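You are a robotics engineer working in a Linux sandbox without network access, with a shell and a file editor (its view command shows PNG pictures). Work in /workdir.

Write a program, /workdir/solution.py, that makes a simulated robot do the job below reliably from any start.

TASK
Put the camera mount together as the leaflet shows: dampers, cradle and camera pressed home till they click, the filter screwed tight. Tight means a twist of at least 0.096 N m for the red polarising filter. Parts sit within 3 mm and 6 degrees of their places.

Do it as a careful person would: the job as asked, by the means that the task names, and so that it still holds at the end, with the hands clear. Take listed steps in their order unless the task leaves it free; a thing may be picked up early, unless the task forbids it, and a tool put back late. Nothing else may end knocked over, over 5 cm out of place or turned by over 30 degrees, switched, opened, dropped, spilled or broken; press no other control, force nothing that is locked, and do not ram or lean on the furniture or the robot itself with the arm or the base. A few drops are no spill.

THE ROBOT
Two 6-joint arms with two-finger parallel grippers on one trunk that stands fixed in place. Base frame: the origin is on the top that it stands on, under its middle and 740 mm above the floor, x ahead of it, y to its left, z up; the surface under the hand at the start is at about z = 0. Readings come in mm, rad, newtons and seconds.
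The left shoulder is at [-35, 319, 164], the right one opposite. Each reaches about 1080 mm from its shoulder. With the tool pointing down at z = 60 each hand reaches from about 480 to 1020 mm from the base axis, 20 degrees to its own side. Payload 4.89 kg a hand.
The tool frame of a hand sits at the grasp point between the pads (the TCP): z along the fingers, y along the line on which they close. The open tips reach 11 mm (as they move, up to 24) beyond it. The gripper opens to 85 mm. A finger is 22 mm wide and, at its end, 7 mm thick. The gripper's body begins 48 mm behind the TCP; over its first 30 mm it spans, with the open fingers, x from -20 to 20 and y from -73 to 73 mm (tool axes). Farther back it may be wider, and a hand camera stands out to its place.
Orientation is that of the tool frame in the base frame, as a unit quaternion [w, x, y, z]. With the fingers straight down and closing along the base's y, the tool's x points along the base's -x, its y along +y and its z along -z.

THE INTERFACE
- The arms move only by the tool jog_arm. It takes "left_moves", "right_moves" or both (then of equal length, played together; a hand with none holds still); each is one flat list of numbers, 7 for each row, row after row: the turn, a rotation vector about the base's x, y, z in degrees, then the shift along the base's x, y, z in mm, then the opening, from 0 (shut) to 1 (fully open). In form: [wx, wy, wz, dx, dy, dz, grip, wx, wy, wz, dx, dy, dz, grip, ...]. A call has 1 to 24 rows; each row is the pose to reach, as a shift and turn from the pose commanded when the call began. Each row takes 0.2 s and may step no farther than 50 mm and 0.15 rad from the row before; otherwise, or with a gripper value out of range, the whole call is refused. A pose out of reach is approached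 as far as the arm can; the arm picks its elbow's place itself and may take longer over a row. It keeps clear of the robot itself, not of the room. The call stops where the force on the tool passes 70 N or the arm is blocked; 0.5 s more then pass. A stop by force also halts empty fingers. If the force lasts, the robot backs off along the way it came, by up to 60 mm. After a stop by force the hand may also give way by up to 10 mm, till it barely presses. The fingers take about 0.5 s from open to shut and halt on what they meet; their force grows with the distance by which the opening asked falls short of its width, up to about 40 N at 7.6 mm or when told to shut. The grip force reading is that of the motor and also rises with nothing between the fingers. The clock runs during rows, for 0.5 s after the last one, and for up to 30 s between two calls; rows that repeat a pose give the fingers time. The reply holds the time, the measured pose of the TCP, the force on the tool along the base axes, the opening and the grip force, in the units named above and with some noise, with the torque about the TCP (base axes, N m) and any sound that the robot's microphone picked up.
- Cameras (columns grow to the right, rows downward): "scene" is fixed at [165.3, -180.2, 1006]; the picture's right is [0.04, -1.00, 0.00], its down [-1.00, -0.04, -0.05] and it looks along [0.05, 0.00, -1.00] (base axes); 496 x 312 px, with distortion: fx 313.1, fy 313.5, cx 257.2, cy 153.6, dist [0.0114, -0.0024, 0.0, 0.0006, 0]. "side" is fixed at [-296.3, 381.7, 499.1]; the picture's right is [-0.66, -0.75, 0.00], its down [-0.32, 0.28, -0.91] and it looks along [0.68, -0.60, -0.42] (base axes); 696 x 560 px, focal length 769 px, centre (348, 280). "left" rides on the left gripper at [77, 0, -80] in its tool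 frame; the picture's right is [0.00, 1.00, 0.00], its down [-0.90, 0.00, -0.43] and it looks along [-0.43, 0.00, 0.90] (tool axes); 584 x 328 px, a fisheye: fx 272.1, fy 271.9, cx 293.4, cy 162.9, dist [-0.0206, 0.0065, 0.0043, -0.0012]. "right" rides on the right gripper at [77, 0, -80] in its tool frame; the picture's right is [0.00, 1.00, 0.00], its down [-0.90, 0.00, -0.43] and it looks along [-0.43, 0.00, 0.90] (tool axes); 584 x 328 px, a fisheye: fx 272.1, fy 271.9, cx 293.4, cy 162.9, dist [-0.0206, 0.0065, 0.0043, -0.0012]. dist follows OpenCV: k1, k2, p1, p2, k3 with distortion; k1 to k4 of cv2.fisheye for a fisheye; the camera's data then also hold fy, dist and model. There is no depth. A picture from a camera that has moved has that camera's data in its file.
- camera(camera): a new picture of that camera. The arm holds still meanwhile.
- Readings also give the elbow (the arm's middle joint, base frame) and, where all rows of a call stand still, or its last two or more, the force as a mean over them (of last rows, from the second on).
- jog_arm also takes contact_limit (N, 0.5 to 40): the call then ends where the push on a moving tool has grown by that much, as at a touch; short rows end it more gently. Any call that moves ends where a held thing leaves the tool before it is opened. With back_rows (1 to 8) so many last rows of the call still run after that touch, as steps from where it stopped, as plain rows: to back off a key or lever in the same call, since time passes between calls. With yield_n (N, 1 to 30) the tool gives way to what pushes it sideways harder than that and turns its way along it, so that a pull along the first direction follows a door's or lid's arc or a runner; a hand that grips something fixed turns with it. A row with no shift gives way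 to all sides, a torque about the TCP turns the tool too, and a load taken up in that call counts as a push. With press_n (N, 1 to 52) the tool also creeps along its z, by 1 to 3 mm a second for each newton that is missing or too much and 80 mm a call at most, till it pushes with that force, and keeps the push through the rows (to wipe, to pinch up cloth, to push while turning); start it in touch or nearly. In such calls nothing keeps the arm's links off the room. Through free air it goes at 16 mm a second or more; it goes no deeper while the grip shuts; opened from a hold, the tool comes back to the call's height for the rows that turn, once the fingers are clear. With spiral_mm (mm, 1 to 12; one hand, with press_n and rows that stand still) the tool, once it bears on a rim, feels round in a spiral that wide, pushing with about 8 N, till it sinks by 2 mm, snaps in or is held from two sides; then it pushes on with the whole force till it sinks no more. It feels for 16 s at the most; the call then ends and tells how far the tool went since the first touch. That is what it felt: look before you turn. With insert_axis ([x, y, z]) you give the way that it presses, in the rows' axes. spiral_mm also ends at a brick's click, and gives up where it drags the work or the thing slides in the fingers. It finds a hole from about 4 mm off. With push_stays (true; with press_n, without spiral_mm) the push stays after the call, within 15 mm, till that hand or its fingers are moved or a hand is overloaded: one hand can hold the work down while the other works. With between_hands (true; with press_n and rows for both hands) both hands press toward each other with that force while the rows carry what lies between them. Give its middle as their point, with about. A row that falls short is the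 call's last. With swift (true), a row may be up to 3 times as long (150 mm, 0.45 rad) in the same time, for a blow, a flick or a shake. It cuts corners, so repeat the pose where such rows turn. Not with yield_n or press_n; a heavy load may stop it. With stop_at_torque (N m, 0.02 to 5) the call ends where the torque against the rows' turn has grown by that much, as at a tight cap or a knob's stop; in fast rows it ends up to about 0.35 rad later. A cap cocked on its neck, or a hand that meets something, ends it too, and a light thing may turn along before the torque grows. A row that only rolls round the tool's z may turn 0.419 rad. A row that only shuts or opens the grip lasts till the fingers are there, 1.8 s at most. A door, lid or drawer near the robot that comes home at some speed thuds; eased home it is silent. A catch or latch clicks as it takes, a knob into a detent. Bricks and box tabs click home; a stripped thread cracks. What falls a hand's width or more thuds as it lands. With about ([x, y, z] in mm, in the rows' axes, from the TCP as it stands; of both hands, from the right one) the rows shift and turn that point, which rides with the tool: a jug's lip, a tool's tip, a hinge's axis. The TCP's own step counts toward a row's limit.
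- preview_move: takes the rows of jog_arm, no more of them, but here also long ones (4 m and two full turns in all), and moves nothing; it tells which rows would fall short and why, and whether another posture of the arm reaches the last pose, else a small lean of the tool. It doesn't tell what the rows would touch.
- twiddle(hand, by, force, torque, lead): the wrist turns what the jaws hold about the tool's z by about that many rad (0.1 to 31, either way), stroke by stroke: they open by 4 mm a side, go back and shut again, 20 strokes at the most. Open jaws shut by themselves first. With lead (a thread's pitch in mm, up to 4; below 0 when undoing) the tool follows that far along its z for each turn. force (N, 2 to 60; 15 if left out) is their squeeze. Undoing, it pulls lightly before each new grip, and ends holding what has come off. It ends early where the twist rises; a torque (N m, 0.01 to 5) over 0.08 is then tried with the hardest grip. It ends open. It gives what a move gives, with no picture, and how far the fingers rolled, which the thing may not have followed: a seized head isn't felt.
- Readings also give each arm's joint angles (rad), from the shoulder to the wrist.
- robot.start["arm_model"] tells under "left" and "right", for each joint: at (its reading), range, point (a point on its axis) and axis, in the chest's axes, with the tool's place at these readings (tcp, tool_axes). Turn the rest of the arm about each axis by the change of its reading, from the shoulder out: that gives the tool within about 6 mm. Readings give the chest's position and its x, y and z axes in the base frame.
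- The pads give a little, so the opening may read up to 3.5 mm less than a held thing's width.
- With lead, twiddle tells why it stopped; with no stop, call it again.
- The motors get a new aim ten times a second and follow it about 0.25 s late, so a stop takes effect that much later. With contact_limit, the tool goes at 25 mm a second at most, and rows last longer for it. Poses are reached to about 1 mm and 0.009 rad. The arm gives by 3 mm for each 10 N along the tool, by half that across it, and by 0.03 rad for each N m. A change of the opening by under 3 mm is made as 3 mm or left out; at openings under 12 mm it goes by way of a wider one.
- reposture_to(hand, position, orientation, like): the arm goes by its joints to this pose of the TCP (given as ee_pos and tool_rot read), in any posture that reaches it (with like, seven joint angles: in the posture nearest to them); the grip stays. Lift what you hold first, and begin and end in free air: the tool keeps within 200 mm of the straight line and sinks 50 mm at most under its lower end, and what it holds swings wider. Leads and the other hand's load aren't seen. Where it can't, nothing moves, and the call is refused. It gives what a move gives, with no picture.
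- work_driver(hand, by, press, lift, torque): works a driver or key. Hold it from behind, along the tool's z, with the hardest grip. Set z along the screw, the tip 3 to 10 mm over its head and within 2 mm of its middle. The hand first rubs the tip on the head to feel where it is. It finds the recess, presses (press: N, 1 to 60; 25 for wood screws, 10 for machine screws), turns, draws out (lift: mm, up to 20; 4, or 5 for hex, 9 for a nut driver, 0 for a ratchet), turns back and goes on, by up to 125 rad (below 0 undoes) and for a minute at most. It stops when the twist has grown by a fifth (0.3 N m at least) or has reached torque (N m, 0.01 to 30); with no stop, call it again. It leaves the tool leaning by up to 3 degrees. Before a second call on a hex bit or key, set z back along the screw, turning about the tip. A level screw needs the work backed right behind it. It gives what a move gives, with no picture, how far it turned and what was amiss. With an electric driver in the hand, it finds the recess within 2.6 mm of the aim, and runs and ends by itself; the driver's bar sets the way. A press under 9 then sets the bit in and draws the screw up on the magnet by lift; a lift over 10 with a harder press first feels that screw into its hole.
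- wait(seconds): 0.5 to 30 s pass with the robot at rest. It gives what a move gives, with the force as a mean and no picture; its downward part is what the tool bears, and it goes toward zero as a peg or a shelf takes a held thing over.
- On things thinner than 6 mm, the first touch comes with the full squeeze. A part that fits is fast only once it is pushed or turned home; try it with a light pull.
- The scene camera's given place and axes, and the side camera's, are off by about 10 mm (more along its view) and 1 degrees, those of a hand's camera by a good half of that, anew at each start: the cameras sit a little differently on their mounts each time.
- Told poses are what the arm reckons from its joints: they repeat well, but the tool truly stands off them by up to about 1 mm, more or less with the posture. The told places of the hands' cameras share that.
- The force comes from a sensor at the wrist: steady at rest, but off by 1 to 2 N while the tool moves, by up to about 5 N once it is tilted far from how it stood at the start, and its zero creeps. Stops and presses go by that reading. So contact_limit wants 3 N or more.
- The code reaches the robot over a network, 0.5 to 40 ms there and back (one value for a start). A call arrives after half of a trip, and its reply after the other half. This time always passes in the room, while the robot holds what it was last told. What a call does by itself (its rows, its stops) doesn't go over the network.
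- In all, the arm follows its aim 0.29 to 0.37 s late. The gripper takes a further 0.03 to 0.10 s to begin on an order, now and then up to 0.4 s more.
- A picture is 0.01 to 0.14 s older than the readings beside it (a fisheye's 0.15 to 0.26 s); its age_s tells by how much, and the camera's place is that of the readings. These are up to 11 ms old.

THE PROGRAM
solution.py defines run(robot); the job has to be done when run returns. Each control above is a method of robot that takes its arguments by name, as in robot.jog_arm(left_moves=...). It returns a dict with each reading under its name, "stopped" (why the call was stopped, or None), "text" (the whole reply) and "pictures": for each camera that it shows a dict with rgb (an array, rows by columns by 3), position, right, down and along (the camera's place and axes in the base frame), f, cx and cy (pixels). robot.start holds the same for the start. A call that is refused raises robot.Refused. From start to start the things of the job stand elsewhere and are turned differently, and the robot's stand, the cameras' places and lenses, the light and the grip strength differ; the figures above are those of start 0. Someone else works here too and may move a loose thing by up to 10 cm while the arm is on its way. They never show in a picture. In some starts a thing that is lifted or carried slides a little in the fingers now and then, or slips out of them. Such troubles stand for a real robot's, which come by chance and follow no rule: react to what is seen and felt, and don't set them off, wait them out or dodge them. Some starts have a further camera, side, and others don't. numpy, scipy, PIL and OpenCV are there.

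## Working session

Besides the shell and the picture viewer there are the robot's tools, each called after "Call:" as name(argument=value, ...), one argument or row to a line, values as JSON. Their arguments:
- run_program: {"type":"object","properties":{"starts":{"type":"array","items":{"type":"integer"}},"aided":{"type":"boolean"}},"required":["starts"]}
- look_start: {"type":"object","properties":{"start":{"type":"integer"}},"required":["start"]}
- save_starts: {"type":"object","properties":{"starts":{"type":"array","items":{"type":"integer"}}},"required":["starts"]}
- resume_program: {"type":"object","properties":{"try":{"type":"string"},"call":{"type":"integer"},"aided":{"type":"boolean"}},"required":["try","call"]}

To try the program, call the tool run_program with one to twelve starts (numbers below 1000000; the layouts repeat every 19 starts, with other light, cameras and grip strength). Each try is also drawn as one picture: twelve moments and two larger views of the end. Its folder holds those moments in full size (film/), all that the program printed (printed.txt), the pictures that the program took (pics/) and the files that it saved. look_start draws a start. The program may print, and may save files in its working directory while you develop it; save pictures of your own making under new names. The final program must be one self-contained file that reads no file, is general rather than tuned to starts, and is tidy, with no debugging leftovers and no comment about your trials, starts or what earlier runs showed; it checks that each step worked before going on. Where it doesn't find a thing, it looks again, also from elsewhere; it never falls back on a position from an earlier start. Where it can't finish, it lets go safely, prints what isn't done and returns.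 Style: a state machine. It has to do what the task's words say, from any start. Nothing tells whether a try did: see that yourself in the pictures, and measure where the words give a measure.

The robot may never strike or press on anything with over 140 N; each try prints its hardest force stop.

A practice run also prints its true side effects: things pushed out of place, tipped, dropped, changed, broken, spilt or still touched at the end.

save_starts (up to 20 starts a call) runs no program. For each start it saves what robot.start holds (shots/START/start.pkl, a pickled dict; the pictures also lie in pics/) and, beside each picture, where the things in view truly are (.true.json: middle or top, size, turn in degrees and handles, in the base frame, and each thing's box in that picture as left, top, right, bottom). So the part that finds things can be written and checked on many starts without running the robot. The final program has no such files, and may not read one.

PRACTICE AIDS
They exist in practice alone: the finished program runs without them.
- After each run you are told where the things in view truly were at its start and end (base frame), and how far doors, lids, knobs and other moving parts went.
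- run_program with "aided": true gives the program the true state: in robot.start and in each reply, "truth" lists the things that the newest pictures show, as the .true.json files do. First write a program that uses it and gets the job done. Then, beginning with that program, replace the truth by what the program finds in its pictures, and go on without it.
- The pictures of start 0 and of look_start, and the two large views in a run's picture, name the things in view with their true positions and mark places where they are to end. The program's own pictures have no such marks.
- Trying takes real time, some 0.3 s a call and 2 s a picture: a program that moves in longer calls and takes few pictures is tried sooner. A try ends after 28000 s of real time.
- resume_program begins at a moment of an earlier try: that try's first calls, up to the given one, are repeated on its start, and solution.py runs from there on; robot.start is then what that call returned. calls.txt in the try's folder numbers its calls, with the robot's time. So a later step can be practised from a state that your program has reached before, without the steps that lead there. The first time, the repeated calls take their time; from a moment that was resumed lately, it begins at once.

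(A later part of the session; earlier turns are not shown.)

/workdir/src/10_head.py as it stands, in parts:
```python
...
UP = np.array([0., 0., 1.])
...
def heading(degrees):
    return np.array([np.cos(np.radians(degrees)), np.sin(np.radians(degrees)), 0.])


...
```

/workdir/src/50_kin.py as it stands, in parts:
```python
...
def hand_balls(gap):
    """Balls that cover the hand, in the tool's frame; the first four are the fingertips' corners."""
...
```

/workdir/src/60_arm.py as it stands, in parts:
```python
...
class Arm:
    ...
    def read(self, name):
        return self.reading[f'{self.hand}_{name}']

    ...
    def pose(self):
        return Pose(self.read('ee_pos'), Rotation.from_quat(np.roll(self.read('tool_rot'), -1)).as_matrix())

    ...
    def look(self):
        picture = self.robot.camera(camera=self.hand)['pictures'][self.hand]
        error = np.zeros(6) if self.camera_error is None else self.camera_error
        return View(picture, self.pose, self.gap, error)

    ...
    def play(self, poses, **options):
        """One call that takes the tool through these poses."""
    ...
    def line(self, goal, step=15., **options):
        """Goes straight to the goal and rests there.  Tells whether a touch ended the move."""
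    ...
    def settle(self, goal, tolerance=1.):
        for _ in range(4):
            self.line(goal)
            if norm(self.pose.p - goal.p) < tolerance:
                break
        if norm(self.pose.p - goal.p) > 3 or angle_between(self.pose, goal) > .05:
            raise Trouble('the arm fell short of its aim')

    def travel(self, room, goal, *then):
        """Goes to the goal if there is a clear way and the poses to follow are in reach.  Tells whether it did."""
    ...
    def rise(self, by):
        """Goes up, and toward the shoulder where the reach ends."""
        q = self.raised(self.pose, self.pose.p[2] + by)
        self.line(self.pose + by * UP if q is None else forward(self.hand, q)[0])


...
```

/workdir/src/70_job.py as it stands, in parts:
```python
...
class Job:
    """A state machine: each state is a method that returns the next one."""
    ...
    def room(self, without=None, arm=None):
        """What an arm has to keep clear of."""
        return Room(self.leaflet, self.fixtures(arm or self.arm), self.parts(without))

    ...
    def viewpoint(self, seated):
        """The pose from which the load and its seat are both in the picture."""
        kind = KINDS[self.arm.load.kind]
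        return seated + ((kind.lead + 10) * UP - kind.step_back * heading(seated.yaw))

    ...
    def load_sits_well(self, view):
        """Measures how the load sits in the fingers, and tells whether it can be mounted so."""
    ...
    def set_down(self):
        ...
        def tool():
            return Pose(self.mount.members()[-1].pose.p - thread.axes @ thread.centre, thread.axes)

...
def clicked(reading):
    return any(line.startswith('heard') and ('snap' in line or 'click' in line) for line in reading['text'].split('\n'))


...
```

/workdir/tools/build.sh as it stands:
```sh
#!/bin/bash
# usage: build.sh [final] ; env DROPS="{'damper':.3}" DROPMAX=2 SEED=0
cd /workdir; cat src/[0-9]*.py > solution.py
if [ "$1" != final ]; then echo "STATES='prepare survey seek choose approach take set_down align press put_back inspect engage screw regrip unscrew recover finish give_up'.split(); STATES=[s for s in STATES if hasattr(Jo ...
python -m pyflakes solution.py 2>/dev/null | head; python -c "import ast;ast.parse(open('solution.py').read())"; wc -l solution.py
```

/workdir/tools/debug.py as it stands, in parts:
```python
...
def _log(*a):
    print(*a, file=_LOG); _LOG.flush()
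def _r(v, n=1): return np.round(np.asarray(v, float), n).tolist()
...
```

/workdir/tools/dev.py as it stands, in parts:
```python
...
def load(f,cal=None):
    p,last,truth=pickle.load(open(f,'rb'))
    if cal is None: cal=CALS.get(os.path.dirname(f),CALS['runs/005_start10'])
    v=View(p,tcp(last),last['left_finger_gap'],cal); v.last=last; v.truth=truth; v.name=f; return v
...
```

```bash
cd /workdir && cp -r src src_v3 && cat src/50_kin.py | sed -n 1,119p; grep -A1 "^press" runs/036_start49/log.txt | cut -c1-220; grep "press_n" runs/036_start54/log.txt | cut -c1-260
```

```text
# ---------------------------------------------------------------- the arms' geometry (the right one is the left one's mirror image)

SHOULDER = np.array([60., 420., 164.])
UPPER_ARM, FOREARM, WRIST_ASIDE, WRIST_LINK, HAND = 425., 392., 134., 100., 242.
JOINT_LOW = np.array([-2.9, -1.6, .2, -1.1, .3, -2.95])
JOINT_HIGH = np.array([2.9, 1.9, 2.8, 4.7, 2.85, 2.95])
MIRROR = {'left': np.array([1., 1., 1.]), 'right': np.array([1., -1., 1.])}
CAMERA_AT = np.array([77., 0., -80.])
CAMERA_ALONG = np.array([-.43, 0., .903])


def forward(hand, q):
    """The tool's pose at these joint angles, and balls (x, y, z, radius) that cover the arm."""
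    out, aside = np.array([np.cos(q[0]), -np.sin(q[0]), 0]), np.array([-np.sin(q[0]), -np.cos(q[0]), 0])

    def leaning(angle):
        return np.sin(angle) * out + np.cos(angle) * UP

    pitch = q[1] + q[2] - q[3]
    link = leaning(pitch + np.pi / 2)
    elbow = SHOULDER + UPPER_ARM * leaning(q[1])
    knuckle = elbow + FOREARM * leaning(q[1] + q[2])
    wrist = knuckle + WRIST_ASIDE * aside + WRIST_LINK * link
    z = aside * np.cos(q[4]) - leaning(pitch) * np.sin(q[4])
    x = np.cross(z, link) * np.sin(q[5]) - link * np.cos(q[5])
    chain = [(SHOULDER + WRIST_ASIDE * aside, elbow + WRIST_ASIDE * aside, 6, 62), (elbow, knuckle, 8, 50),
             (knuckle - 20 * aside, knuckle + WRIST_ASIDE * aside, 4, 48), (wrist - 125 * link, wrist + 10 * link, 4, 48)]
    balls = np.vstack([np.c_[np.linspace(a, b, n) * MIRROR[hand], np.full(n, radius)] for a, b, n, radius in chain])
    p, x, z = (v * MIRROR[hand] for v in (wrist + HAND * z, x, z))
    return Pose(p, np.c_[x, np.cross(z, x), z]), balls


def inverse(hand, pose, any_roll=False):
    """The joint angles for a tool pose, elbow up; None where it is out of reach."""
    p, x, z = (v * MIRROR[hand] for v in (pose.p, pose.R[:, 0], pose.R[:, 2]))
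    wrist = p - HAND * z - SHOULDER
    if norm(wrist[:2]) < WRIST_ASIDE + 100:
        return None
    radius = np.sqrt(norm(wrist[:2]) ** 2 - WRIST_ASIDE ** 2)
    swing = -np.arctan2(wrist[1], wrist[0]) - np.arctan2(WRIST_ASIDE, radius)
    out, aside = np.array([np.cos(swing), -np.sin(swing), 0]), np.array([-np.sin(swing), -np.cos(swing), 0])
    link = np.cross(aside, z) / norm(np.cross(aside, z))
    far, high = radius - WRIST_LINK * link @ out, wrist[2] - WRIST_LINK * link[2]
    cosine = (far ** 2 + high ** 2 - UPPER_ARM ** 2 - FOREARM ** 2) / (2 * UPPER_ARM * FOREARM)
    if abs(cosine) > 1:
        return None
    bend = np.arccos(cosine)
    lift = np.arctan2(far, high) - np.arctan2(FOREARM * np.sin(bend), UPPER_ARM + FOREARM * cosine)
    roll = np.arctan2(x @ np.cross(z, link), -x @ link)
    q = np.array([swing, lift, bend, lift + bend - np.arctan2(-link[2], link @ out), np.arccos(z @ aside), roll])
    return q if np.all(((JOINT_LOW <= q) & (q <= JOINT_HIGH))[:5 if any_roll else 6]) else None


def finger_reach(gap):
    """How far the fingertips stand beyond the TCP at that opening."""
    return np.sqrt(57.15 ** 2 - (gap / 2 - 6) ** 2) - 33.6


def hand_balls(gap):
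    """Balls that cover the hand, in the tool's frame; the first four are the fingertips' corners."""
    tip, half = finger_reach(gap), gap / 2
    paired = [(-6, half + 3.5, tip - 5, 5), (6, half + 3.5, tip - 5, 5), (-5, half + 7, tip - 18, 8),
              (5, half + 7, tip - 18, 8), (0, half + 10, tip - 36, 15), (0, 33 + .3 * gap, -45, 17),
              (0, 35 + .22 * gap, -68, 20), (0, 18, -75, 24)]
    single = [(0, 0, -115, 40), (0, 0, -150, 42), (0, 0, -195, 45), (0, 0, -250, 50),
              (79, 0, -88, 24), (50, 0, -110, 22)]
    return np.array([(x, side * y, z, r) for x, y, z, r in paired for side in (-1, 1)] + single)


def pinch(point, side, tilt, gap, beyond, across=0.):
    """The tool pose in which the fingertips reach beyond the point by that much."""
    axes = hand_axes(side, tilt)
    return Pose(np.array(point) - axes @ [across, 0, finger_reach(gap) - beyond], axes)


def aimed(target, side, tilt, distance):
    """The tool pose in which the hand camera looks at the target from that distance."""
    axes = hand_axes(side, tilt)
    return Pose(target - axes @ (CAMERA_AT + distance * CAMERA_ALONG), axes)


# ---------------------------------------------------------------- what is in the way

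# A block with half that size about its frame, grown sideways by the corner radius and all round by the margin.
Obstacle = namedtuple('Obstacle', 'frame half corner margin')


def box(x0, x1, y0, y1, top, margin):
    return Obstacle(Pose([(x0 + x1) / 2, (y0 + y1) / 2, 0]), ((x1 - x0) / 2, (y1 - y0) / 2, top), 0, margin)


# The robot's middle foot with the post that leans back from it, and the shelf to its right.
ROBOT_STAND = [box(0, 0, 0, 0, 25, 62), box(-80, 80, -25, 25, 115, 10),
               Obstacle(Pose([0, 0, 100], turn('y', -13)), (0, 0, 2000), 0, 35), box(-900, 170, -1200, -570, 2000, 15)]


class Room:
    """The table, the leaflet and a list of obstacles."""

    def __init__(self, leaflet, obstacles, parts=()):
        self.leaflet = leaflet
        obstacles = list(obstacles)
        for member in (m for part in parts for m in part.members()):
            for length, width, corner, height, x, y in SOLIDS[member.kind]:
                half = length / 2 - corner, width / 2 - corner, height / 2
                obstacles.append(Obstacle(member.pose @ Pose([x, y, height / 2]), half, corner, 3))
        frames, self.halves, self.corners, self.margins = (np.array(column) for column in zip(*obstacles))
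        self.origins, self.axes = np.array([f.p for f in frames]), np.array([f.R for f in frames])

    def clearance(self, balls):
        """By how much the balls keep clear of everything but the table."""
        local = (balls[None, :, :3] - self.origins[:, None]) @ self.axes
        x, y, z = np.maximum(abs(local) - self.halves[:, None], 0).T
        distance = (np.hypot(np.maximum(np.hypot(x, y) - self.corners, 0), z) - self.margins).min(1)
        if self.leaflet:
            distance = np.minimum(distance, self.leaflet.distance(balls[:, :3]) - 8)
        return (distance - balls[:, 3]).min()


press damper t120.7 cpu9
   #90 t125.0 l {'contact_limit': 25} [215.9, -127.8, 36.0] -45 aim [215.3, -127.6, 20.4] F [0.5, -1.0, 1.2] Mz 0.0 gap 16.3 40.3 ['heard: snap', 'stopped in row 18 (left hand): TOUCH']
--
press damper t199.7 cpu11
   #144 t204.2 l {'contact_limit': 25} [258.6, -127.3, 36.0] -119 aim [258.9, -127.4, 21.6] F [0.5, -0.3, 1.2] Mz 0.02 gap 16.3 39.8 ['heard: snap', 'stopped in row 20 (left hand): TOUCH']
--
press damper t273.0 cpu12
   #198 t277.6 l {'contact_limit': 25} [259.2, -210.9, 35.9] 121 aim [259.2, -210.3, 22.2] F [-0.1, 0.1, 2.0] Mz 0.01 gap 16.3 40.2 ['heard: snap', 'stopped in row 20 (left hand): TOUCH']
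--
press damper t343.1 cpu13
   #250 t347.6 l {'contact_limit': 25} [217.7, -211.3, 36.4] 60 aim [217.6, -211.2, 22.2] F [0.3, -0.6, 1.9] Mz 0.01 gap 16.3 39.9 ['heard: snap', 'stopped in row 20 (left hand): TOUCH']
--
press cradle t380.5 cpu14
   #279 t385.0 l {'contact_limit': 34} [238.7, -169.7, 53.1] 91 aim [239.1, -168.9, 33.3] F [0.1, 0.3, 1.5] Mz -0.01 gap 46.8 39.6 ['heard: snap', 'stopped in row 20 (left hand): TOUCH']
--
press camera t417.5 cpu15
   #308 t420.9 l {'contact_limit': 32} [239.6, -171.5, 77.6] 91 aim [239.8, -171.4, 50.0] F [-0.2, 0.0, 1.4] Mz -0.01 gap 40.0 39.8 ['stopped in row 14 (left hand): TOUCH']
--
press camera t463.4 cpu16
   #343 t468.1 l {'contact_limit': 32} [238.5, -171.6, 67.8] 91 aim [239.0, -172.3, 50.1] F [0.0, 0.5, 1.0] Mz 0.0 gap 40.0 39.5 ['heard: snap', 'stopped in row 21 (left hand): TOUCH']
   #380 t523.5 l {'press_n': 10, 'stop_at_torque': 0.1} [366.4, -189.9, 100.2] -26 aim [365.9, -190.1, 100.4] F [-2.6, -0.4, 8.5] Mz 0.03 gap 34.4 40.5 
   #391 t545.2 l {'press_n': 10, 'stop_at_torque': 0.1} [366.5, -190.3, 100.1] -26 aim [365.4, -189.9, 100.6] F [-2.4, -0.6, 8.6] Mz 0.02 gap 34.4 40.8 
   #402 t566.9 l {'press_n': 10, 'stop_at_torque': 0.1} [366.8, -190.6, 98.8] -26 aim [365.7, -190.7, 99.5] F [-2.6, 1.1, 10.8] Mz 0.0 gap 33.9 40.8 
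   #413 t588.6 l {'press_n': 10, 'stop_at_torque': 0.1} [366.1, -190.7, 98.7] -26 aim [365.5, -190.7, 99.5] F [-3.1, 1.8, 9.5] Mz 0.02 gap 32.5 40.3 
   #424 t611.7 l {'press_n': 10, 'stop_at_torque': 0.1} [367.1, -190.8, 99.3] -26 aim [365.8, -190.7, 99.8] F [-2.1, 2.6, 9.2] Mz 0.03 gap 32.5 41.2 
   #433 t630.9 l {'press_n': 10, 'stop_at_torque': 0.1} [367.5, -190.6, 99.7] -26 aim [366.9, -190.6, 100.0] F [-3.2, 0.4, 9.4] Mz 0.1 gap 32.5 40.8 
   #441 t644.4 l {'press_n': 10, 'stop_at_torque': 0.1} [367.2, -190.9, 99.7] 150 aim [367.1, -190.8, 99.7] F [1.0, -0.8, 1.9] Mz -0.1 gap 32.5 40.8 ['stopped in row 3 (left hand): the torque grew by the amount asked']
   #448 t653.1 l {'press_n': 12, 'stop_at_torque': 0.18} [367.2, -190.9, 99.9] 148 aim [367.2, -190.9, 99.9] F [1.1, -1.5, 1.5] Mz -0.09 gap 32.5 40.7 ['stopped in row 4 (left hand): the torque grew by the amount asked']
```

```bash
cd /workdir && grep -B8 -A2 "^press camera" runs/036_start49/log.txt | cut -c1-200; sed -n 300,310p runs/036_start49/calls.txt; cat > solution.py <<'E'
import numpy as np
def show(tag,r):
    print(tag, r['t'], r['left_ee_pos'], r['left_contact_force'], r['left_finger_gap'], [l[:260] for l in r['text'].split('\n') if not l.startswith(('left_','right_','chest','t:','head'))])
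def run(robot):
    show('start',robot.start)
    r=robot.jog_arm(left_moves=[0,0,0,0,0,2,0]*3); show('up',r)
    r=robot.jog_arm(left_moves=[0,0,0,0,0,0,0]*24,press_n=32,spiral_mm=3); show('spiral',r)
    r=robot.jog_arm(left_moves=[0,0,0,0,0,0,.8]*4); show('open',r)
    r=robot.jog_arm(left_moves=[0,0,0,0,0,30,.8]*4); show('up',r)
    robot.camera(camera='left')
E
```

```text
   #296 look l [343.0, -161.0, 37.0] 141 0
      fit take/light [343.1, -160.8, 0.0] d [-0.4, 0.2, 0.0] w [0.0, 0.0, -0.3] score 0.52 shown 1.00
   #297 t405.6 l {} [343.1, -161.0, 37.4] 141 aim [343.1, -161.0, 37.1] F [-0.1, -0.1, 0.3] Mz 0.02 gap 40.0 39.9 
   grasp left mount 0 0 64
align camera t406.9 cpu15
   #302 look l [239.0, -190.0, 88.0] 91 0
      fit load_sits_well/light [240.2, -189.1, 49.8] d [0.5, 0.6, 1.2] w [-0.0, 1.2, -0.2] score 0.65 shown 0.70
      fit track_mount/orange [240.2, -170.4, 0.0] d [0.8, -0.3, 0.0] w [0.0, 0.0, 0.1] score 0.91 shown 0.93
press camera t417.5 cpu15
   #308 t420.9 l {'contact_limit': 32} [239.6, -171.5, 77.6] 91 aim [239.8, -171.4, 50.0] F [-0.2, 0.0, 1.4] Mz -0.01 gap 40.0 39.8 ['stopped in row 14 (left hand): TOUCH']
put_back camera t420.9 cpu15
--
   #330 look l [329.0, -170.0, 37.0] 91 0
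      fit take/light [329.4, -169.9, 0.0] d [-0.1, 0.4, 0.0] w [0.0, 0.0, 0.8] score 0.54 shown 1.00
   #331 t451.0 l {} [328.8, -170.3, 37.5] 91 aim [328.7, -170.3, 37.1] F [0.0, -0.9, 0.5] Mz 0.0 gap 40.0 39.7 
   grasp left mount 0 0 64
align camera t452.2 cpu16
   #337 look l [240.0, -190.0, 89.0] 91 0
      fit load_sits_well/light [240.7, -189.4, 50.3] d [0.4, 0.6, 0.8] w [0.0, 1.5, -0.3] score 0.61 shown 0.72
      fit track_mount/orange [239.5, -170.4, 0.0] d [0.1, -0.0, 0.0] w [0.0, 0.0, 0.0] score 0.91 shown 0.94
press camera t463.4 cpu16
   #343 t468.1 l {'contact_limit': 32} [238.5, -171.6, 67.8] 91 aim [239.0, -172.3, 50.1] F [0.0, 0.5, 1.0] Mz 0.0 gap 40.0 39.5 ['heard: snap', 'stopped in row 21 (left hand): TOUCH']
inspect camera t471.4 cpu16
300 409.4 s jog_arm
301 410.9 s jog_arm
302 410.9 s camera
303 412.4 s jog_arm
304 413.7 s jog_arm
305 415.0 s jog_arm
306 416.2 s jog_arm
307 417.5 s jog_arm
308 420.9 s jog_arm
309 422.4 s jog_arm
310 422.6 s preview_move
```

Call:
resume_program(
  try="runs/036_start49",
  call=308,
  aided=true,
)

```text
start 49: the program ran to its end; ended at 429 s after 5 calls; force stops 0; side effects: none; picture: runs/037_start49/film.png
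truly, at the start (base frame, mm): mount plate middle [238.0, -170.0, 8.0], turned -90.0 degrees; blue rubber damper middle [134.0, -145.0, 8.0], turned -142.0 degrees; blue rubber damper middle [172.0, 20.0, 8.0], turned -171.0 degrees; blue rubber damper middle [100.0, -205.0, 8.0], turned -57.0 degrees; blue rubber damper middle [243.0, -302.0, 8.0], turned 96.0 degrees; orange camera cradle middle [358.0, 14.0, 7.0], turned 106.0 degrees; white survey camera middle [343.0, -162.0, 23.0], turned 141.0 degrees; red polarising filter middle [337.0, -389.0, 6.0], turned -151.0 degrees; camera mount leaflet middle [525.0, -142.0, 133.0], turned -92.0 degrees; scrap tray middle [268.0, 150.0, 12.0], turned 0.0 degrees
truly, at the end (base frame, mm): mount plate middle [239.0, -171.0, 8.0], turned -89.0 degrees; blue rubber damper middle [218.0, -130.0, 22.0], turned 99.0 degrees; blue rubber damper middle [218.0, -212.0, 22.0], turned -134.0 degrees; blue rubber damper middle [260.0, -212.0, 22.0], turned -114.0 degrees; blue rubber damper middle [260.0, -130.0, 22.0], turned 165.0 degrees; orange camera cradle middle [239.0, -171.0, 34.0], turned 91.0 degrees; white survey camera middle [239.0, -171.0, 53.0], turned 91.0 degrees; red polarising filter middle [337.0, -389.0, 6.0], turned -151.0 degrees; camera mount leaflet middle [525.0, -142.0, 133.0], turned -92.0 degrees; scrap tray middle [268.0, 150.0, 12.0], turned 0.0 degrees
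start 420.9 [239.5, -171.8, 77.4] [-0.2, 0.0, 1.4] 40.0 ["left joints allow a turn about the tool's z of: [2.443, -3.491]", "stopped in row 14 (left hand): the force on the tool changed by as much as was asked; the commanded pose now lies on the row's line, as far along as the tool got"]
up 422.2 [239.4, -171.5, 79.1] [1.1, -0.3, -0.4] 40.0 ["left joints allow a turn about the tool's z of: [2.443, -3.491]"]
spiral 425.7 [238.8, -170.9, 67.7] [0.2, 0.4, 1.9] 40.0 ["left joints allow a turn about the tool's z of: [2.443, -3.491]", 'the left tool went since the first touch: [-0.6, 0.7, -9.6]', 'heard: snap', 'stopped in row 15 (left hand): it sank and bears again, or is held from two sides; the commanded pose is now the measured one']
open 427.3 [238.8, -170.9, 67.7] [0.5, -0.3, 0.6] 68.0 ["left joints allow a turn about the tool's z of: [2.443, -3.491]"]
up 428.8 [238.9, -170.4, 97.5] [0.4, -0.2, -0.1] 68.0 ["left joints allow a turn about the tool's z of: [2.443, -3.491]"]
```

```bash
cd /workdir && python - <<'E'
import sys; sys.path.insert(0,'tools'); from sub import sub
sub("""        if not clicked(arm.reading):
            return self.put_back
""","""        if not clicked(arm.reading):     # it may bear on a rim, so the hand feels round for the way in
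            arm.play([arm.pose] * 24, press_n=kind.push, spiral_mm=3)
        if not clicked(arm.reading):
            return self.put_back
""",
"""        hand = hand_balls(gap)
        if load:
            points = load.points()
            hand = np.vstack([hand, np.c_[points, np.full(len(points), 4.)]])
        return np.vstack([np.c_[tool(hand[:, :3]), hand[:, 3]], arm])
""","""        hand = hand_balls(gap)
        balls = [arm, np.c_[tool(hand[:, :3]), hand[:, 3]]]
        if load:
            points = tool(load.points())
            balls += [np.c_[points - sag * UP, np.full(len(points), 4.)] for sag in (0, SAG)]
        return np.vstack(balls)
""",
"""READY = {'left'""","""SAG = 20.     # room that is left under a load, in case it slides in the fingers
READY = {'left'""",
"""[self.viewpoint(tool)], self.arm.gap""","""[self.viewpoint(tool) + SAG * UP], self.arm.gap""",
"""            arm.rise(max(0, 100 - arm.pose.p[2]))
            self.set_down()""","""            arm.rise(max(0, 140 - arm.pose.p[2]))
            self.set_down()""",
"""        arm.rise(15)
""","""        arm.rise(SAG + 10)
""",
"""put + 28 * UP, put + -6 * UP""","""put + (SAG + 10) * UP, put + -6 * UP""",
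"""            if arm.travel(self.room(), self.viewpoint(seated), seated + 20 * UP, seated + -12 * UP):""",
"""            if arm.travel(self.room(), self.viewpoint(seated) + SAG * UP, seated + 20 * UP, seated + -12 * UP):""",
"""        view = arm.look()
        if not self.load_sits_well(view):
            return self.put_back
""","""        if arm.line(self.viewpoint(seated), 4, contact_limit=5) or not self.load_sits_well(view := arm.look()):
            return self.put_back
""",
"""        self.arm.rise(25)
""","""        self.arm.rise(SAG + 25)
""")
E
python - <<'E'
s=open('/workdir/tools/debug.py').read()
s=s.replace("def run(robot):\n    global _RNG","""_press = Job.press
def _press2(self):
    if OFFSET:
        d = heading(_RNG.uniform(0, 360)) * OFFSET; _log('   OFFSET', _r(d)); self.arm.settle(self.arm.pose + d, .25)
    return _press(self)
_press2.__name__ = 'press'; Job.press = _press2
def run(robot):
    global _RNG""")
open('/workdir/tools/debug.py','w').write(s)
s=open('/workdir/tools/build.sh').read()
s=s.replace("SEED=${SEED:-0};","SEED=${SEED:-0}; OFFSET=${OFFSET:-0};")
open('/workdir/tools/build.sh','w').write(s)
E
OFFSET=2.2 tools/build.sh
```

```text
1638 solution.py
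```

Call:
run_program(
  starts=[0,1,3,9],
  aided=true,
)

```text
start 0: the program ran to its end; ended at 853 s after 602 calls; force stops 0; side effects: none; picture: runs/038_start0/film.png
truly, at the start (base frame, mm): mount plate middle [251.0, -387.0, 8.0], turned -174.0 degrees; blue rubber damper middle [438.0, 35.0, 8.0], turned 82.0 degrees; blue rubber damper middle [411.0, -29.0, 8.0], turned 68.0 degrees; blue rubber damper middle [434.0, -301.0, 8.0], turned -149.0 degrees; blue rubber damper middle [203.0, 89.0, 8.0], turned 166.0 degrees; orange camera cradle middle [200.0, -185.0, 7.0], turned 169.0 degrees; white survey camera middle [371.0, -215.0, 23.0], turned -87.0 degrees; red polarising filter middle [384.0, -111.0, 6.0], turned -37.0 degrees; camera mount leaflet middle [632.0, -170.0, 133.0], turned -90.0 degrees; scrap tray middle [368.0, 150.0, 12.0], turned 0.0 degrees
truly, at the end (base frame, mm): mount plate middle [317.0, -315.0, 8.0], turned -170.0 degrees; blue rubber damper middle [280.0, -343.0, 22.0], turned -98.0 degrees; blue rubber damper middle [361.0, -329.0, 22.0], turned 17.0 degrees; blue rubber damper middle [353.0, -288.0, 22.0], turned -128.0 degrees; blue rubber damper middle [273.0, -302.0, 22.0], turned 148.0 degrees; orange camera cradle middle [317.0, -315.0, 34.0], turned -170.0 degrees; white survey camera middle [317.0, -315.0, 53.0], turned -170.0 degrees; red polarising filter middle [317.0, -315.0, 78.0], turned 37.0 degrees; camera mount leaflet middle [632.0, -170.0, 133.0], turned -90.0 degrees; scrap tray middle [368.0, 150.0, 12.0], turned 0.0 degrees
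Trouble: something is in the way under the damper
Trouble: the damper slipped out of the fingers
The camera mount is put together.

start 1: the program ran to its end; ended at 1107 s after 732 calls; force stops 0; side effects: none; picture: runs/038_start1/film.png
truly, at the start (base frame, mm): mount plate middle [341.0, -248.0, 8.0], turned -54.0 degrees; blue rubber damper middle [362.0, -354.0, 8.0], turned 122.0 degrees; blue rubber damper middle [136.0, -222.0, 8.0], turned -32.0 degrees; blue rubber damper middle [314.0, -139.0, 8.0], turned -80.0 degrees; blue rubber damper middle [255.0, -13.0, 8.0], turned -157.0 degrees; orange camera cradle middle [428.0, -75.0, 7.0], turned 168.0 degrees; white survey camera middle [230.0, -161.0, 23.0], turned 8.0 degrees; red polarising filter middle [477.0, -359.0, 6.0], turned 145.0 degrees; camera mount leaflet middle [624.0, -154.0, 133.0], turned -89.0 degrees; scrap tray middle [368.0, 150.0, 12.0], turned 0.0 degrees
truly, at the end (base frame, mm): mount plate middle [353.0, -208.0, 8.0], turned -26.0 degrees; blue rubber damper middle [381.0, -245.0, 22.0], turned 131.0 degrees; blue rubber damper middle [326.0, -171.0, 22.0], turned -87.0 degrees; blue rubber damper middle [307.0, -209.0, 22.0], turned -143.0 degrees; blue rubber damper middle [400.0, -207.0, 22.0], turned -1.0 degrees; orange camera cradle middle [353.0, -208.0, 34.0], turned 154.0 degrees; white survey camera middle [353.0, -208.0, 53.0], turned -26.0 degrees; red polarising filter middle [353.0, -208.0, 78.0], turned 144.0 degrees; camera mount leaflet middle [624.0, -154.0, 133.0], turned -89.0 degrees; scrap tray middle [368.0, 150.0, 12.0], turned 0.0 degrees
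Trouble: the damper slipped out of the fingers
The camera mount is put together.

start 3: the program ran to its end; ended at 649 s after 437 calls; force stops 0; side effects: none; picture: runs/038_start3/film.png
truly, at the start (base frame, mm): mount plate middle [226.0, -191.0, 8.0], turned 123.0 degrees; blue rubber damper middle [325.0, -219.0, 8.0], turned -91.0 degrees; blue rubber damper middle [202.0, -64.0, 8.0], turned -62.0 degrees; blue rubber damper middle [104.0, -38.0, 8.0], turned 153.0 degrees; blue rubber damper middle [380.0, 0.0, 8.0], turned -25.0 degrees; orange camera cradle middle [359.0, -103.0, 7.0], turned -164.0 degrees; white survey camera middle [255.0, -385.0, 23.0], turned 39.0 degrees; red polarising filter middle [385.0, -268.0, 6.0], turned 168.0 degrees; camera mount leaflet middle [631.0, -136.0, 133.0], turned -91.0 degrees; scrap tray middle [368.0, 150.0, 12.0], turned 0.0 degrees; yellow spinner cone middle [338.0, 350.0, 116.0], turned -90.0 degrees; knurled propeller nut middle [338.0, 350.0, 96.0], turned -90.0 degrees; blue clamp washer middle [338.0, 350.0, 85.0], turned -90.0 degrees; new propeller middle [338.0, 350.0, 76.0], turned -90.0 degrees; thruster leaflet middle [632.0, 350.0, 133.0], turned -90.0 degrees
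truly, at the end (base frame, mm): mount plate middle [224.0, -188.0, 8.0], turned 119.0 degrees; blue rubber damper middle [185.0, -162.0, 22.0], turned 111.0 degrees; blue rubber damper middle [222.0, -142.0, 22.0], turned 71.0 degrees; blue rubber damper middle [262.0, -214.0, 22.0], turned -39.0 degrees; blue rubber damper middle [225.0, -234.0, 22.0], turned -86.0 degrees; orange camera cradle middle [224.0, -188.0, 34.0], turned 119.0 degrees; white survey camera middle [224.0, -188.0, 53.0], turned 119.0 degrees; red polarising filter middle [224.0, -188.0, 78.0], turned -171.0 degrees; camera mount leaflet middle [631.0, -136.0, 133.0], turned -91.0 degrees; scrap tray middle [368.0, 150.0, 12.0], turned 0.0 degrees
The camera mount is put together.

start 9: the program ran to its end; ended at 663 s after 444 calls; force stops 0; side effects: none; picture: runs/038_start9/film.png
truly, at the start (base frame, mm): mount plate middle [351.0, -2.0, 8.0], turned -95.0 degrees; blue rubber damper middle [285.0, -243.0, 8.0], turned 180.0 degrees; blue rubber damper middle [335.0, -104.0, 8.0], turned 108.0 degrees; blue rubber damper middle [229.0, -219.0, 8.0], turned -114.0 degrees; blue rubber damper middle [256.0, -155.0, 8.0], turned 135.0 degrees; orange camera cradle middle [190.0, -51.0, 7.0], turned -177.0 degrees; white survey camera middle [305.0, -362.0, 23.0], turned 45.0 degrees; red polarising filter middle [202.0, -159.0, 6.0], turned 7.0 degrees; camera mount leaflet middle [532.0, -170.0, 133.0], turned -90.0 degrees; scrap tray middle [268.0, 150.0, 12.0], turned 0.0 degrees; thruster leaflet middle [532.0, 350.0, 133.0], turned -90.0 degrees
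truly, at the end (base frame, mm): mount plate middle [347.0, 1.0, 8.0], turned -93.0 degrees; blue rubber damper middle [366.0, -41.0, 22.0], turned 102.0 degrees; blue rubber damper middle [328.0, 43.0, 22.0], turned 152.0 degrees; blue rubber damper middle [324.0, -39.0, 22.0], turned -123.0 degrees; blue rubber damper middle [370.0, 41.0, 22.0], turned -17.0 degrees; orange camera cradle middle [347.0, 1.0, 34.0], turned -93.0 degrees; white survey camera middle [347.0, 1.0, 53.0], turned 87.0 degrees; red polarising filter middle [347.0, 1.0, 78.0], turned 96.0 degrees; camera mount leaflet middle [532.0, -170.0, 133.0], turned -90.0 degrees; scrap tray middle [268.0, 150.0, 12.0], turned 0.0 degrees
The camera mount is put together.
```

```bash
cd /workdir && for s in 0 1 3 9; do echo == $s; grep -v ' look [lr]' runs/038_start$s/log.txt | sed 's/stopped in row \([0-9]*\) ([a-z]* hand): /r\1 /; s/the left tool went since the first touch/went/; s/it sank and bears again, or is held from two sides/SANK/; s/ F \[.*Mz \S*//' | grep "OFFSET\|'contact_limit': [23][0-9]\|spiral\|!!\|^put_back\|stock" | cut -c1-200; done
```

```text
== 0
   stock pla(252,-384,6/0) dam(201,90,8/89) dam(438,36,8/89) dam(412,-26,8/89) dam(431,-300,8/89) cra(200,-183,5/0) cam(371,-214,18/0) fil(384,-110,4/0) 
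   OFFSET [2.1, -0.5, 0.0]
   #95 t128.1 l {'contact_limit': 25} [290.1, -278.3, 39.1] -144 aim [289.2, -277.8, 19.1] gap 16.3 39.7 ['r18 TOUCH']
   #96 t133.2 l {'press_n': 25, 'spiral_mm': 3} [286.0, -279.2, 34.1] -144 aim [290.1, -278.3, 39.1] gap 16.3 39.7 ['went: [-3.2, -0.7, -4.8]', 'r24 SANK']
put_back damper t133.2 cpu9
  !! Trouble('something is in the way under the damper')
  !! Trouble('the damper slipped out of the fingers')
   stock pla(317,-316,6/0) dam(438,36,8/89) dam(201,90,8/89) dam(412,-26,8/89) dam(325,-284,17/89) cra(200,-183,5/0) cam(371,-214,18/0) fil(384,-110,4/0) 
   OFFSET [1.0, 2.0, 0.0]
   #197 t274.8 l {'contact_limit': 25} [355.3, -290.5, 35.7] -141 aim [355.3, -289.6, 21.8] gap 16.3 39.6 ['heard: snap', 'r22 TOUCH']
   OFFSET [2.1, -0.5, 0.0]
   #255 t353.5 l {'contact_limit': 25} [362.9, -332.3, 36.5] 159 aim [363.5, -331.6, 23.6] gap 16.3 40.1 ['heard: snap', 'r23 TOUCH']
   OFFSET [-1.6, 1.5, 0.0]
   #313 t435.2 l {'contact_limit': 25} [280.0, -343.4, 37.3] 39 aim [279.9, -342.9, 25.5] gap 16.7 39.5 ['heard: snap']
   OFFSET [0.3, 2.2, 0.0]
   #370 t513.4 l {'contact_limit': 25} [274.6, -300.0, 36.4] -23 aim [275.1, -299.6, 21.5] gap 16.3 39.5 ['heard: snap', 'r21 TOUCH']
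put_back cradle t539.6 cpu24
   OFFSET [2.2, 0.0, 0.0]
   #435 t593.4 l {'contact_limit': 34} [318.3, -316.9, 56.8] 6 aim [319.3, -317.1, 34.9] gap 47.1 40.0 ['r19 TOUCH']
   #436 t597.1 l {'press_n': 34, 'spiral_mm': 3} [318.0, -316.4, 52.8] 6 aim [318.3, -316.9, 56.8] gap 46.7 40.1 ['went: [-0.8, 0.5, -3.9]', 'heard: snap', 'r17 SANK']
put_back camera t626.4 cpu26
   OFFSET [-2.2, 0.3, 0.0]
   #500 t680.9 l {'contact_limit': 32} [316.9, -316.2, 67.4] 6 aim [316.3, -316.0, 49.8] gap 40.1 39.2 ['heard: snap', 'r22 TOUCH']
== 1
   stock pla(339,-248,6/0) dam(135,-222,8/89) dam(358,-351,8/89) dam(251,-14,8/89) dam(313,-142,8/89) cra(426,-76,5/0) cam(227,-160,18/0) fil(474,-359,4/0) 
   OFFSET [1.1, 1.9, 0.0]
   #91 t127.8 l {'contact_limit': 25} [301.4, -228.0, 36.7] -23 aim [302.1, -227.6, 22.3] gap 16.4 35.9 ['heard: snap', 'r21 TOUCH']
   OFFSET [1.8, -1.3, 0.0]
   #149 t208.8 l {'contact_limit': 25} [335.5, -205.9, 36.1] -85 aim [337.0, -205.6, 22.5] gap 16.4 35.8 ['r19 TOUCH']
   #150 t226.1 l {'press_n': 25, 'spiral_mm': 3} [335.0, -204.8, 35.5] -85 aim [335.5, -205.9, 36.1] gap 16.4 36.1 ['went: [-0.7, 1.2, -0.3]']
put_back damper t226.1 cpu10
   OFFSET [2.2, -0.4, 0.0]
   #188 t278.9 l {'contact_limit': 25} [336.9, -203.0, 39.0] -82 aim [336.8, -201.5, 22.9] gap 16.4 36.1 ['r20 TOUCH']
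   #189 t296.2 l {'press_n': 25, 'spiral_mm': 3} [336.0, -202.0, 35.9] -81 aim [336.9, -203.0, 39.0] gap 16.4 35.8 ['went: [-0.8, 0.7, -2.8]']
put_back damper t296.2 cpu11
   OFFSET [0.5, 2.1, 0.0]
   #229 t355.4 l {'contact_limit': 25} [336.6, -196.4, 35.8] -83 aim [336.9, -196.2, 21.1] gap 16.4 35.8 ['heard: snap', 'r21 TOUCH']
   OFFSET [1.9, -1.0, 0.0]
   #287 t438.8 l {'contact_limit': 25} [389.5, -262.4, 35.2] 157 aim [389.2, -260.5, 22.6] gap 16.4 35.8 ['r23 TOUCH']
   #288 t456.1 l {'press_n': 25, 'spiral_mm': 3} [391.5, -262.4, 35.0] 156 aim [389.5, -262.4, 35.2] gap 16.4 36.0 ['went: [2.1, 0.2, -0.2]']
put_back damper t456.1 cpu14
  !! Trouble('the damper slipped out of the fingers')
   stock pla(350,-214,6/0) dam(358,-351,8/89) dam(398,-187,8/89) cra(426,-76,5/0) cam(227,-160,18/0) fil(474,-359,4/0) 
   OFFSET [-2.2, -0.4, 0.0]
   #442 t663.5 l {'contact_limit': 25} [396.3, -215.4, 36.1] -178 aim [395.4, -215.4, 21.3] gap 16.4 35.7 ['heard: snap', 'r21 TOUCH']
   OFFSET [1.2, 1.8, 0.0]
   #524 t775.3 l {'contact_limit': 25} [377.5, -251.1, 35.9] 121 aim [377.1, -250.1, 21.3] gap 16.4 35.4 ['heard: snap', 'r21 TOUCH']
   OFFSET [1.2, 1.9, 0.0]
   #555 t815.2 l {'contact_limit': 34} [351.2, -211.0, 54.0] 153 aim [351.8, -210.5, 36.1] gap 46.8 35.6 ['heard: snap', 'r22 TOUCH']
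   OFFSET [-2.1, 0.6, 0.0]
   #592 t863.1 l {'contact_limit': 32} [349.8, -210.4, 71.5] 153 aim [348.6, -210.2, 50.6] gap 40.2 35.7 ['r20 TOUCH']
   #593 t880.4 l {'press_n': 32, 'spiral_mm': 3} [349.8, -207.6, 71.4] 151 aim [349.8, -210.4, 71.5] gap 40.2 35.2 ['went: [0.2, 2.8, 0.0]']
put_back camera t880.4 cpu28
   OFFSET [2.2, -0.3, 0.0]
   #632 t934.3 l {'contact_limit': 32} [353.3, -206.7, 67.8] 152 aim [353.5, -207.4, 50.2] gap 40.2 35.4 ['heard: snap', 'r21 TOUCH']
== 3
   stock pla(226,-189,6/0) dam(102,-35,8/89) dam(325,-220,8/89) dam(203,-65,8/89) dam(382,0,8/89) cra(359,-101,5/0) cam(254,-383,18/0) fil(385,-267,4/0) 
   OFFSET [0.6, 2.1, 0.0]
   #92 t128.2 l {'contact_limit': 25} [187.6, -165.1, 35.3] -27 aim [187.5, -164.0, 20.9] gap 16.3 42.8 ['heard: snap', 'r17 TOUCH']
   OFFSET [-0.1, -2.2, 0.0]
   #151 t210.1 l {'contact_limit': 25} [224.1, -145.3, 35.9] -89 aim [223.7, -145.2, 20.4] gap 16.3 42.5 ['heard: snap', 'r16 TOUCH']
   OFFSET [-2.1, 0.8, 0.0]
   #210 t296.9 l {'contact_limit': 25} [263.4, -213.9, 36.7] 150 aim [263.0, -213.5, 23.7] gap 16.3 42.7 ['heard: snap', 'r22 TOUCH']
   OFFSET [-1.4, -1.7, 0.0]
   #265 t373.1 l {'contact_limit': 25} [225.9, -236.0, 35.7] 90 aim [226.4, -235.8, 21.5] gap 16.3 42.9 ['heard: snap', 'r21 TOUCH']
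   OFFSET [-1.4, -1.7, 0.0]
   #296 t414.1 l {'contact_limit': 34} [223.5, -191.1, 57.0] 120 aim [222.6, -192.1, 32.8] gap 46.8 42.6 ['r17 TOUCH']
   #297 t417.9 l {'press_n': 34, 'spiral_mm': 3} [222.9, -191.1, 53.5] 119 aim [223.5, -191.1, 57.0] gap 46.8 42.4 ['went: [-0.5, 0.4, -3.5]', 'heard: snap', 'r17 SANK']
   OFFSET [2.2, -0.0, 0.0]
   #331 t462.8 l {'contact_limit': 32} [225.2, -191.9, 78.5] 120 aim [225.4, -191.6, 48.6] gap 40.0 42.5 ['r13 TOUCH']
   #332 t467.9 l {'press_n': 32, 'spiral_mm': 3} [222.7, -190.7, 67.6] 120 aim [225.2, -191.9, 78.5] gap 40.0 42.6 ['went: [-3.0, 1.2, -10.9]', 'heard: snap', 'r24 SANK']
== 9
   stock pla(350,-1,6/0) dam(282,-242,8/89) dam(253,-153,8/89) dam(227,-220,8/89) dam(334,-101,8/89) cra(189,-50,5/0) cam(304,-362,18/0) fil(200,-158,4/0) 
   OFFSET [-1.9, -1.1, 0.0]
   #97 t139.3 l {'contact_limit': 25} [331.6, 39.7, 35.3] -65 aim [332.2, 39.5, 20.2] gap 16.3 32.2 ['heard: snap', 'r17 TOUCH']
   OFFSET [-2.2, 0.4, 0.0]
   #158 t229.7 l {'contact_limit': 25} [371.1, 37.6, 36.4] -124 aim [371.2, 36.9, 21.8] gap 16.3 31.6 ['heard: snap', 'r19 TOUCH']
   OFFSET [0.9, -2.0, 0.0]
   #219 t323.0 l {'contact_limit': 25} [368.4, -45.5, 35.8] 117 aim [368.1, -45.3, 22.8] gap 16.3 31.6 ['heard: snap', 'r21 TOUCH']
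   OFFSET [-2.0, 0.9, 0.0]
   #277 t400.9 l {'contact_limit': 25} [324.2, -43.0, 35.4] 58 aim [323.8, -42.7, 21.0] gap 16.3 31.4 ['heard: snap', 'r19 TOUCH']
   OFFSET [1.7, -1.3, 0.0]
   #308 t440.4 l {'contact_limit': 34} [349.0, -5.0, 57.5] 86 aim [349.4, -5.3, 33.8] gap 46.8 31.7 ['r15 TOUCH']
   #309 t443.6 l {'press_n': 34, 'spiral_mm': 3} [348.4, -4.3, 54.1] 86 aim [349.0, -5.0, 57.5] gap 46.8 31.7 ['went: [-0.6, 0.6, -3.5]', 'heard: snap', 'r14 SANK']
   OFFSET [-0.8, 2.0, 0.0]
   #337 t482.1 l {'contact_limit': 32} [347.7, -2.5, 67.4] 86 aim [347.6, -2.3, 48.5] gap 40.0 31.9 ['heard: snap', 'r19 TOUCH']
```

```bash
cd /workdir && grep -v ' look [lr]' runs/038_start0/log.txt | sed 's/stopped in row \([0-9]*\) ([a-z]* hand): /r\1 /' | grep -B4 "^put_back c" | cut -c1-200; grep -v ' look [lr]' runs/038_start0/log.txt | sed 's/stopped in row \([0-9]*\) ([a-z]* hand): /r\1 /' | grep -A22 -m1 "^put_back d" | cut -c1-200; grep -h -A1 "^align" runs/038*/log.txt | grep contact_limit | sed 's/.*F /F /; s/stopped in//' | cut -c1-70 | head -40
```

```text
   grasp left mount 0 0 68
align cradle t533.8 cpu24
   #393 t539.6 l {'contact_limit': 5} [272.6, -321.0, 72.1] 7 aim [272.8, -321.2, 71.3] F [0.4, 0.5, 0.5] Mz 0.01 gap 46.7 39.4 
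      fit load_sits_well/orange [272.2, -321.6, 40.5] d [0.1, 0.6, 5.3] w [-0.0, 0.0, 0.3] score 0.89 shown 0.76
put_back cradle t539.6 cpu24
--
   grasp left mount 0 0 64
align camera t619.4 cpu26
   #459 t626.4 l {'contact_limit': 5} [298.6, -318.5, 88.7] 6 aim [298.1, -318.9, 88.9] F [0.0, -0.3, -0.1] Mz 0.02 gap 40.1 39.4 
      fit load_sits_well/light [298.8, -319.5, 46.9] d [0.1, 0.9, 3.9] w [0.0, 0.8, 0.4] score 0.63 shown 0.74
put_back camera t626.4 cpu26
put_back damper t133.2 cpu9
set_down damper t135.0 cpu9
   #101 t140.9 l {'contact_limit': 3.5} [351.6, -290.2, 39.8] -144 aim [351.4, -290.5, 19.5] F [0.2, -0.4, 1.4] Mz 0.02 gap 16.3 39.9 ['r11 TOUCH']
  !! Trouble('something is in the way under the damper')
recover damper t140.9 cpu10
   #102 t142.1 l {} [351.4, -289.7, 88.8] -144 aim [351.6, -290.2, 140.0] F [0.4, -0.2, 0.0] Mz -0.01 gap 0.0 32.0 ['r4 the held thing left the tool']
  !! Trouble('the damper slipped out of the fingers')
recover damper t142.1 cpu10
survey damper t145.3 cpu10
   stock pla(317,-316,6/0) dam(438,36,8/89) dam(201,90,8/89) dam(412,-26,8/89) dam(325,-284,17/89) cra(200,-183,5/0) cam(371,-214,18/0) fil(384,-110,4/0) 
seek damper t182.5 cpu15
choose damper t182.5 cpu15
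approach damper t182.5 cpu15
   examined dam(325,-285,17/89)
take damper t215.2 cpu19
   #159 t218.6 l {'contact_limit': 5} [320.8, -289.7, 35.5] -142 aim [320.7, -289.5, 35.4] F [0.9, -0.3, 0.5] Mz 0.05 gap 36.5 0.2 
      fit take/blue [333.5, -279.5, 17.4] d [-0.5, -0.1, 0.0] w [0.0, 0.0, 0.0] score 0.88 shown 1.00
   #161 t220.5 l {} [320.8, -289.7, 35.5] -142 aim [320.8, -289.7, 35.5] F [1.2, -0.1, 1.0] Mz 0.05 gap 12.3 40.7 
   grasp left stand 20 -45 36
set_down damper t222.0 cpu19
   #166 t232.2 l {'contact_limit': 3.5} [288.4, -235.8, 27.1] -82 aim [288.1, -236.2, 19.6] F [1.0, 0.0, 1.2] Mz -0.02 gap 12.3 40.3 ['r21 TOUCH']
seek damper t235.4 cpu19
      fit spot/light [316.4, -318.9, 0.0] d [-0.9, -2.5, 0.0] w [0.0, 0.0, 0.2] score 0.70 shown 1.00
F [-0.1, -0.3, 0.1] Mz 0.04 gap 16.3 39.8 
F [0.0, -0.1, 0.5] Mz 0.02 gap 16.3 40.0 
F [-0.1, 0.7, 0.7] Mz 0.03 gap 16.3 39.8 
F [0.9, 0.0, 0.6] Mz 0.02 gap 16.7 40.2 
F [0.1, 0.0, 0.8] Mz 0.02 gap 16.3 39.9 
F [0.4, 0.5, 0.5] Mz 0.01 gap 46.7 39.4 
F [-0.3, 0.1, 0.3] Mz 0.01 gap 47.1 39.3 
F [0.0, -0.3, -0.1] Mz 0.02 gap 40.1 39.4 
F [0.1, 0.2, 0.3] Mz 0.02 gap 40.1 39.6 
F [0.2, -0.2, 0.8] Mz 0.01 gap 32.5 39.7 
F [-0.3, 0.5, 1.0] Mz 0.03 gap 16.4 35.9 
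F [-0.3, 0.0, 1.1] Mz 0.04 gap 16.4 35.5 
F [0.1, 0.6, 0.9] Mz 0.04 gap 16.8 35.6 
F [0.0, 0.8, 0.1] Mz 0.04 gap 16.4 35.5 
F [0.5, 0.2, 0.7] Mz 0.02 gap 16.4 35.2 
F [-0.9, 0.4, 0.9] Mz 0.04 gap 16.4 35.6 
F [-0.4, 0.4, 0.1] Mz 0.02 gap 16.4 36.1 
F [-0.2, 0.6, 0.3] Mz 0.01 gap 46.8 36.1 
F [-0.3, 0.8, 0.1] Mz 0.03 gap 40.2 35.6 
F [-0.3, 1.5, -0.2] Mz 0.04 gap 40.2 35.8 
F [-0.6, 0.9, 0.6] Mz 0.02 gap 34.3 35.7 
F [-0.2, -0.1, 0.0] Mz 0.02 gap 16.3 43.4 
F [0.0, 0.2, 0.0] Mz 0.02 gap 16.3 42.6 
F [-0.5, -0.2, -0.1] Mz 0.03 gap 16.3 42.9 
F [0.2, 0.4, -0.8] Mz 0.0 gap 16.3 42.1 
F [0.3, -0.4, 0.0] Mz 0.02 gap 46.8 42.9 
F [0.1, -0.2, -1.5] Mz 0.02 gap 40.0 42.0 
F [-0.2, -0.3, -0.3] Mz 0.02 gap 34.9 42.6 
F [0.7, 0.0, 0.8] Mz 0.01 gap 16.3 31.8 
F [0.3, 0.3, 1.1] Mz 0.02 gap 16.3 32.0 
F [0.7, -0.4, 0.9] Mz 0.01 gap 16.3 32.1 
F [0.4, 0.2, 1.2] Mz 0.01 gap 16.8 32.0 
F [0.0, 0.1, 1.0] Mz 0.0 gap 46.8 31.5 
F [0.3, 0.0, -0.2] Mz 0.01 gap 40.0 32.0 
F [0.3, 0.6, 0.9] Mz 0.01 gap 32.5 31.7 
```

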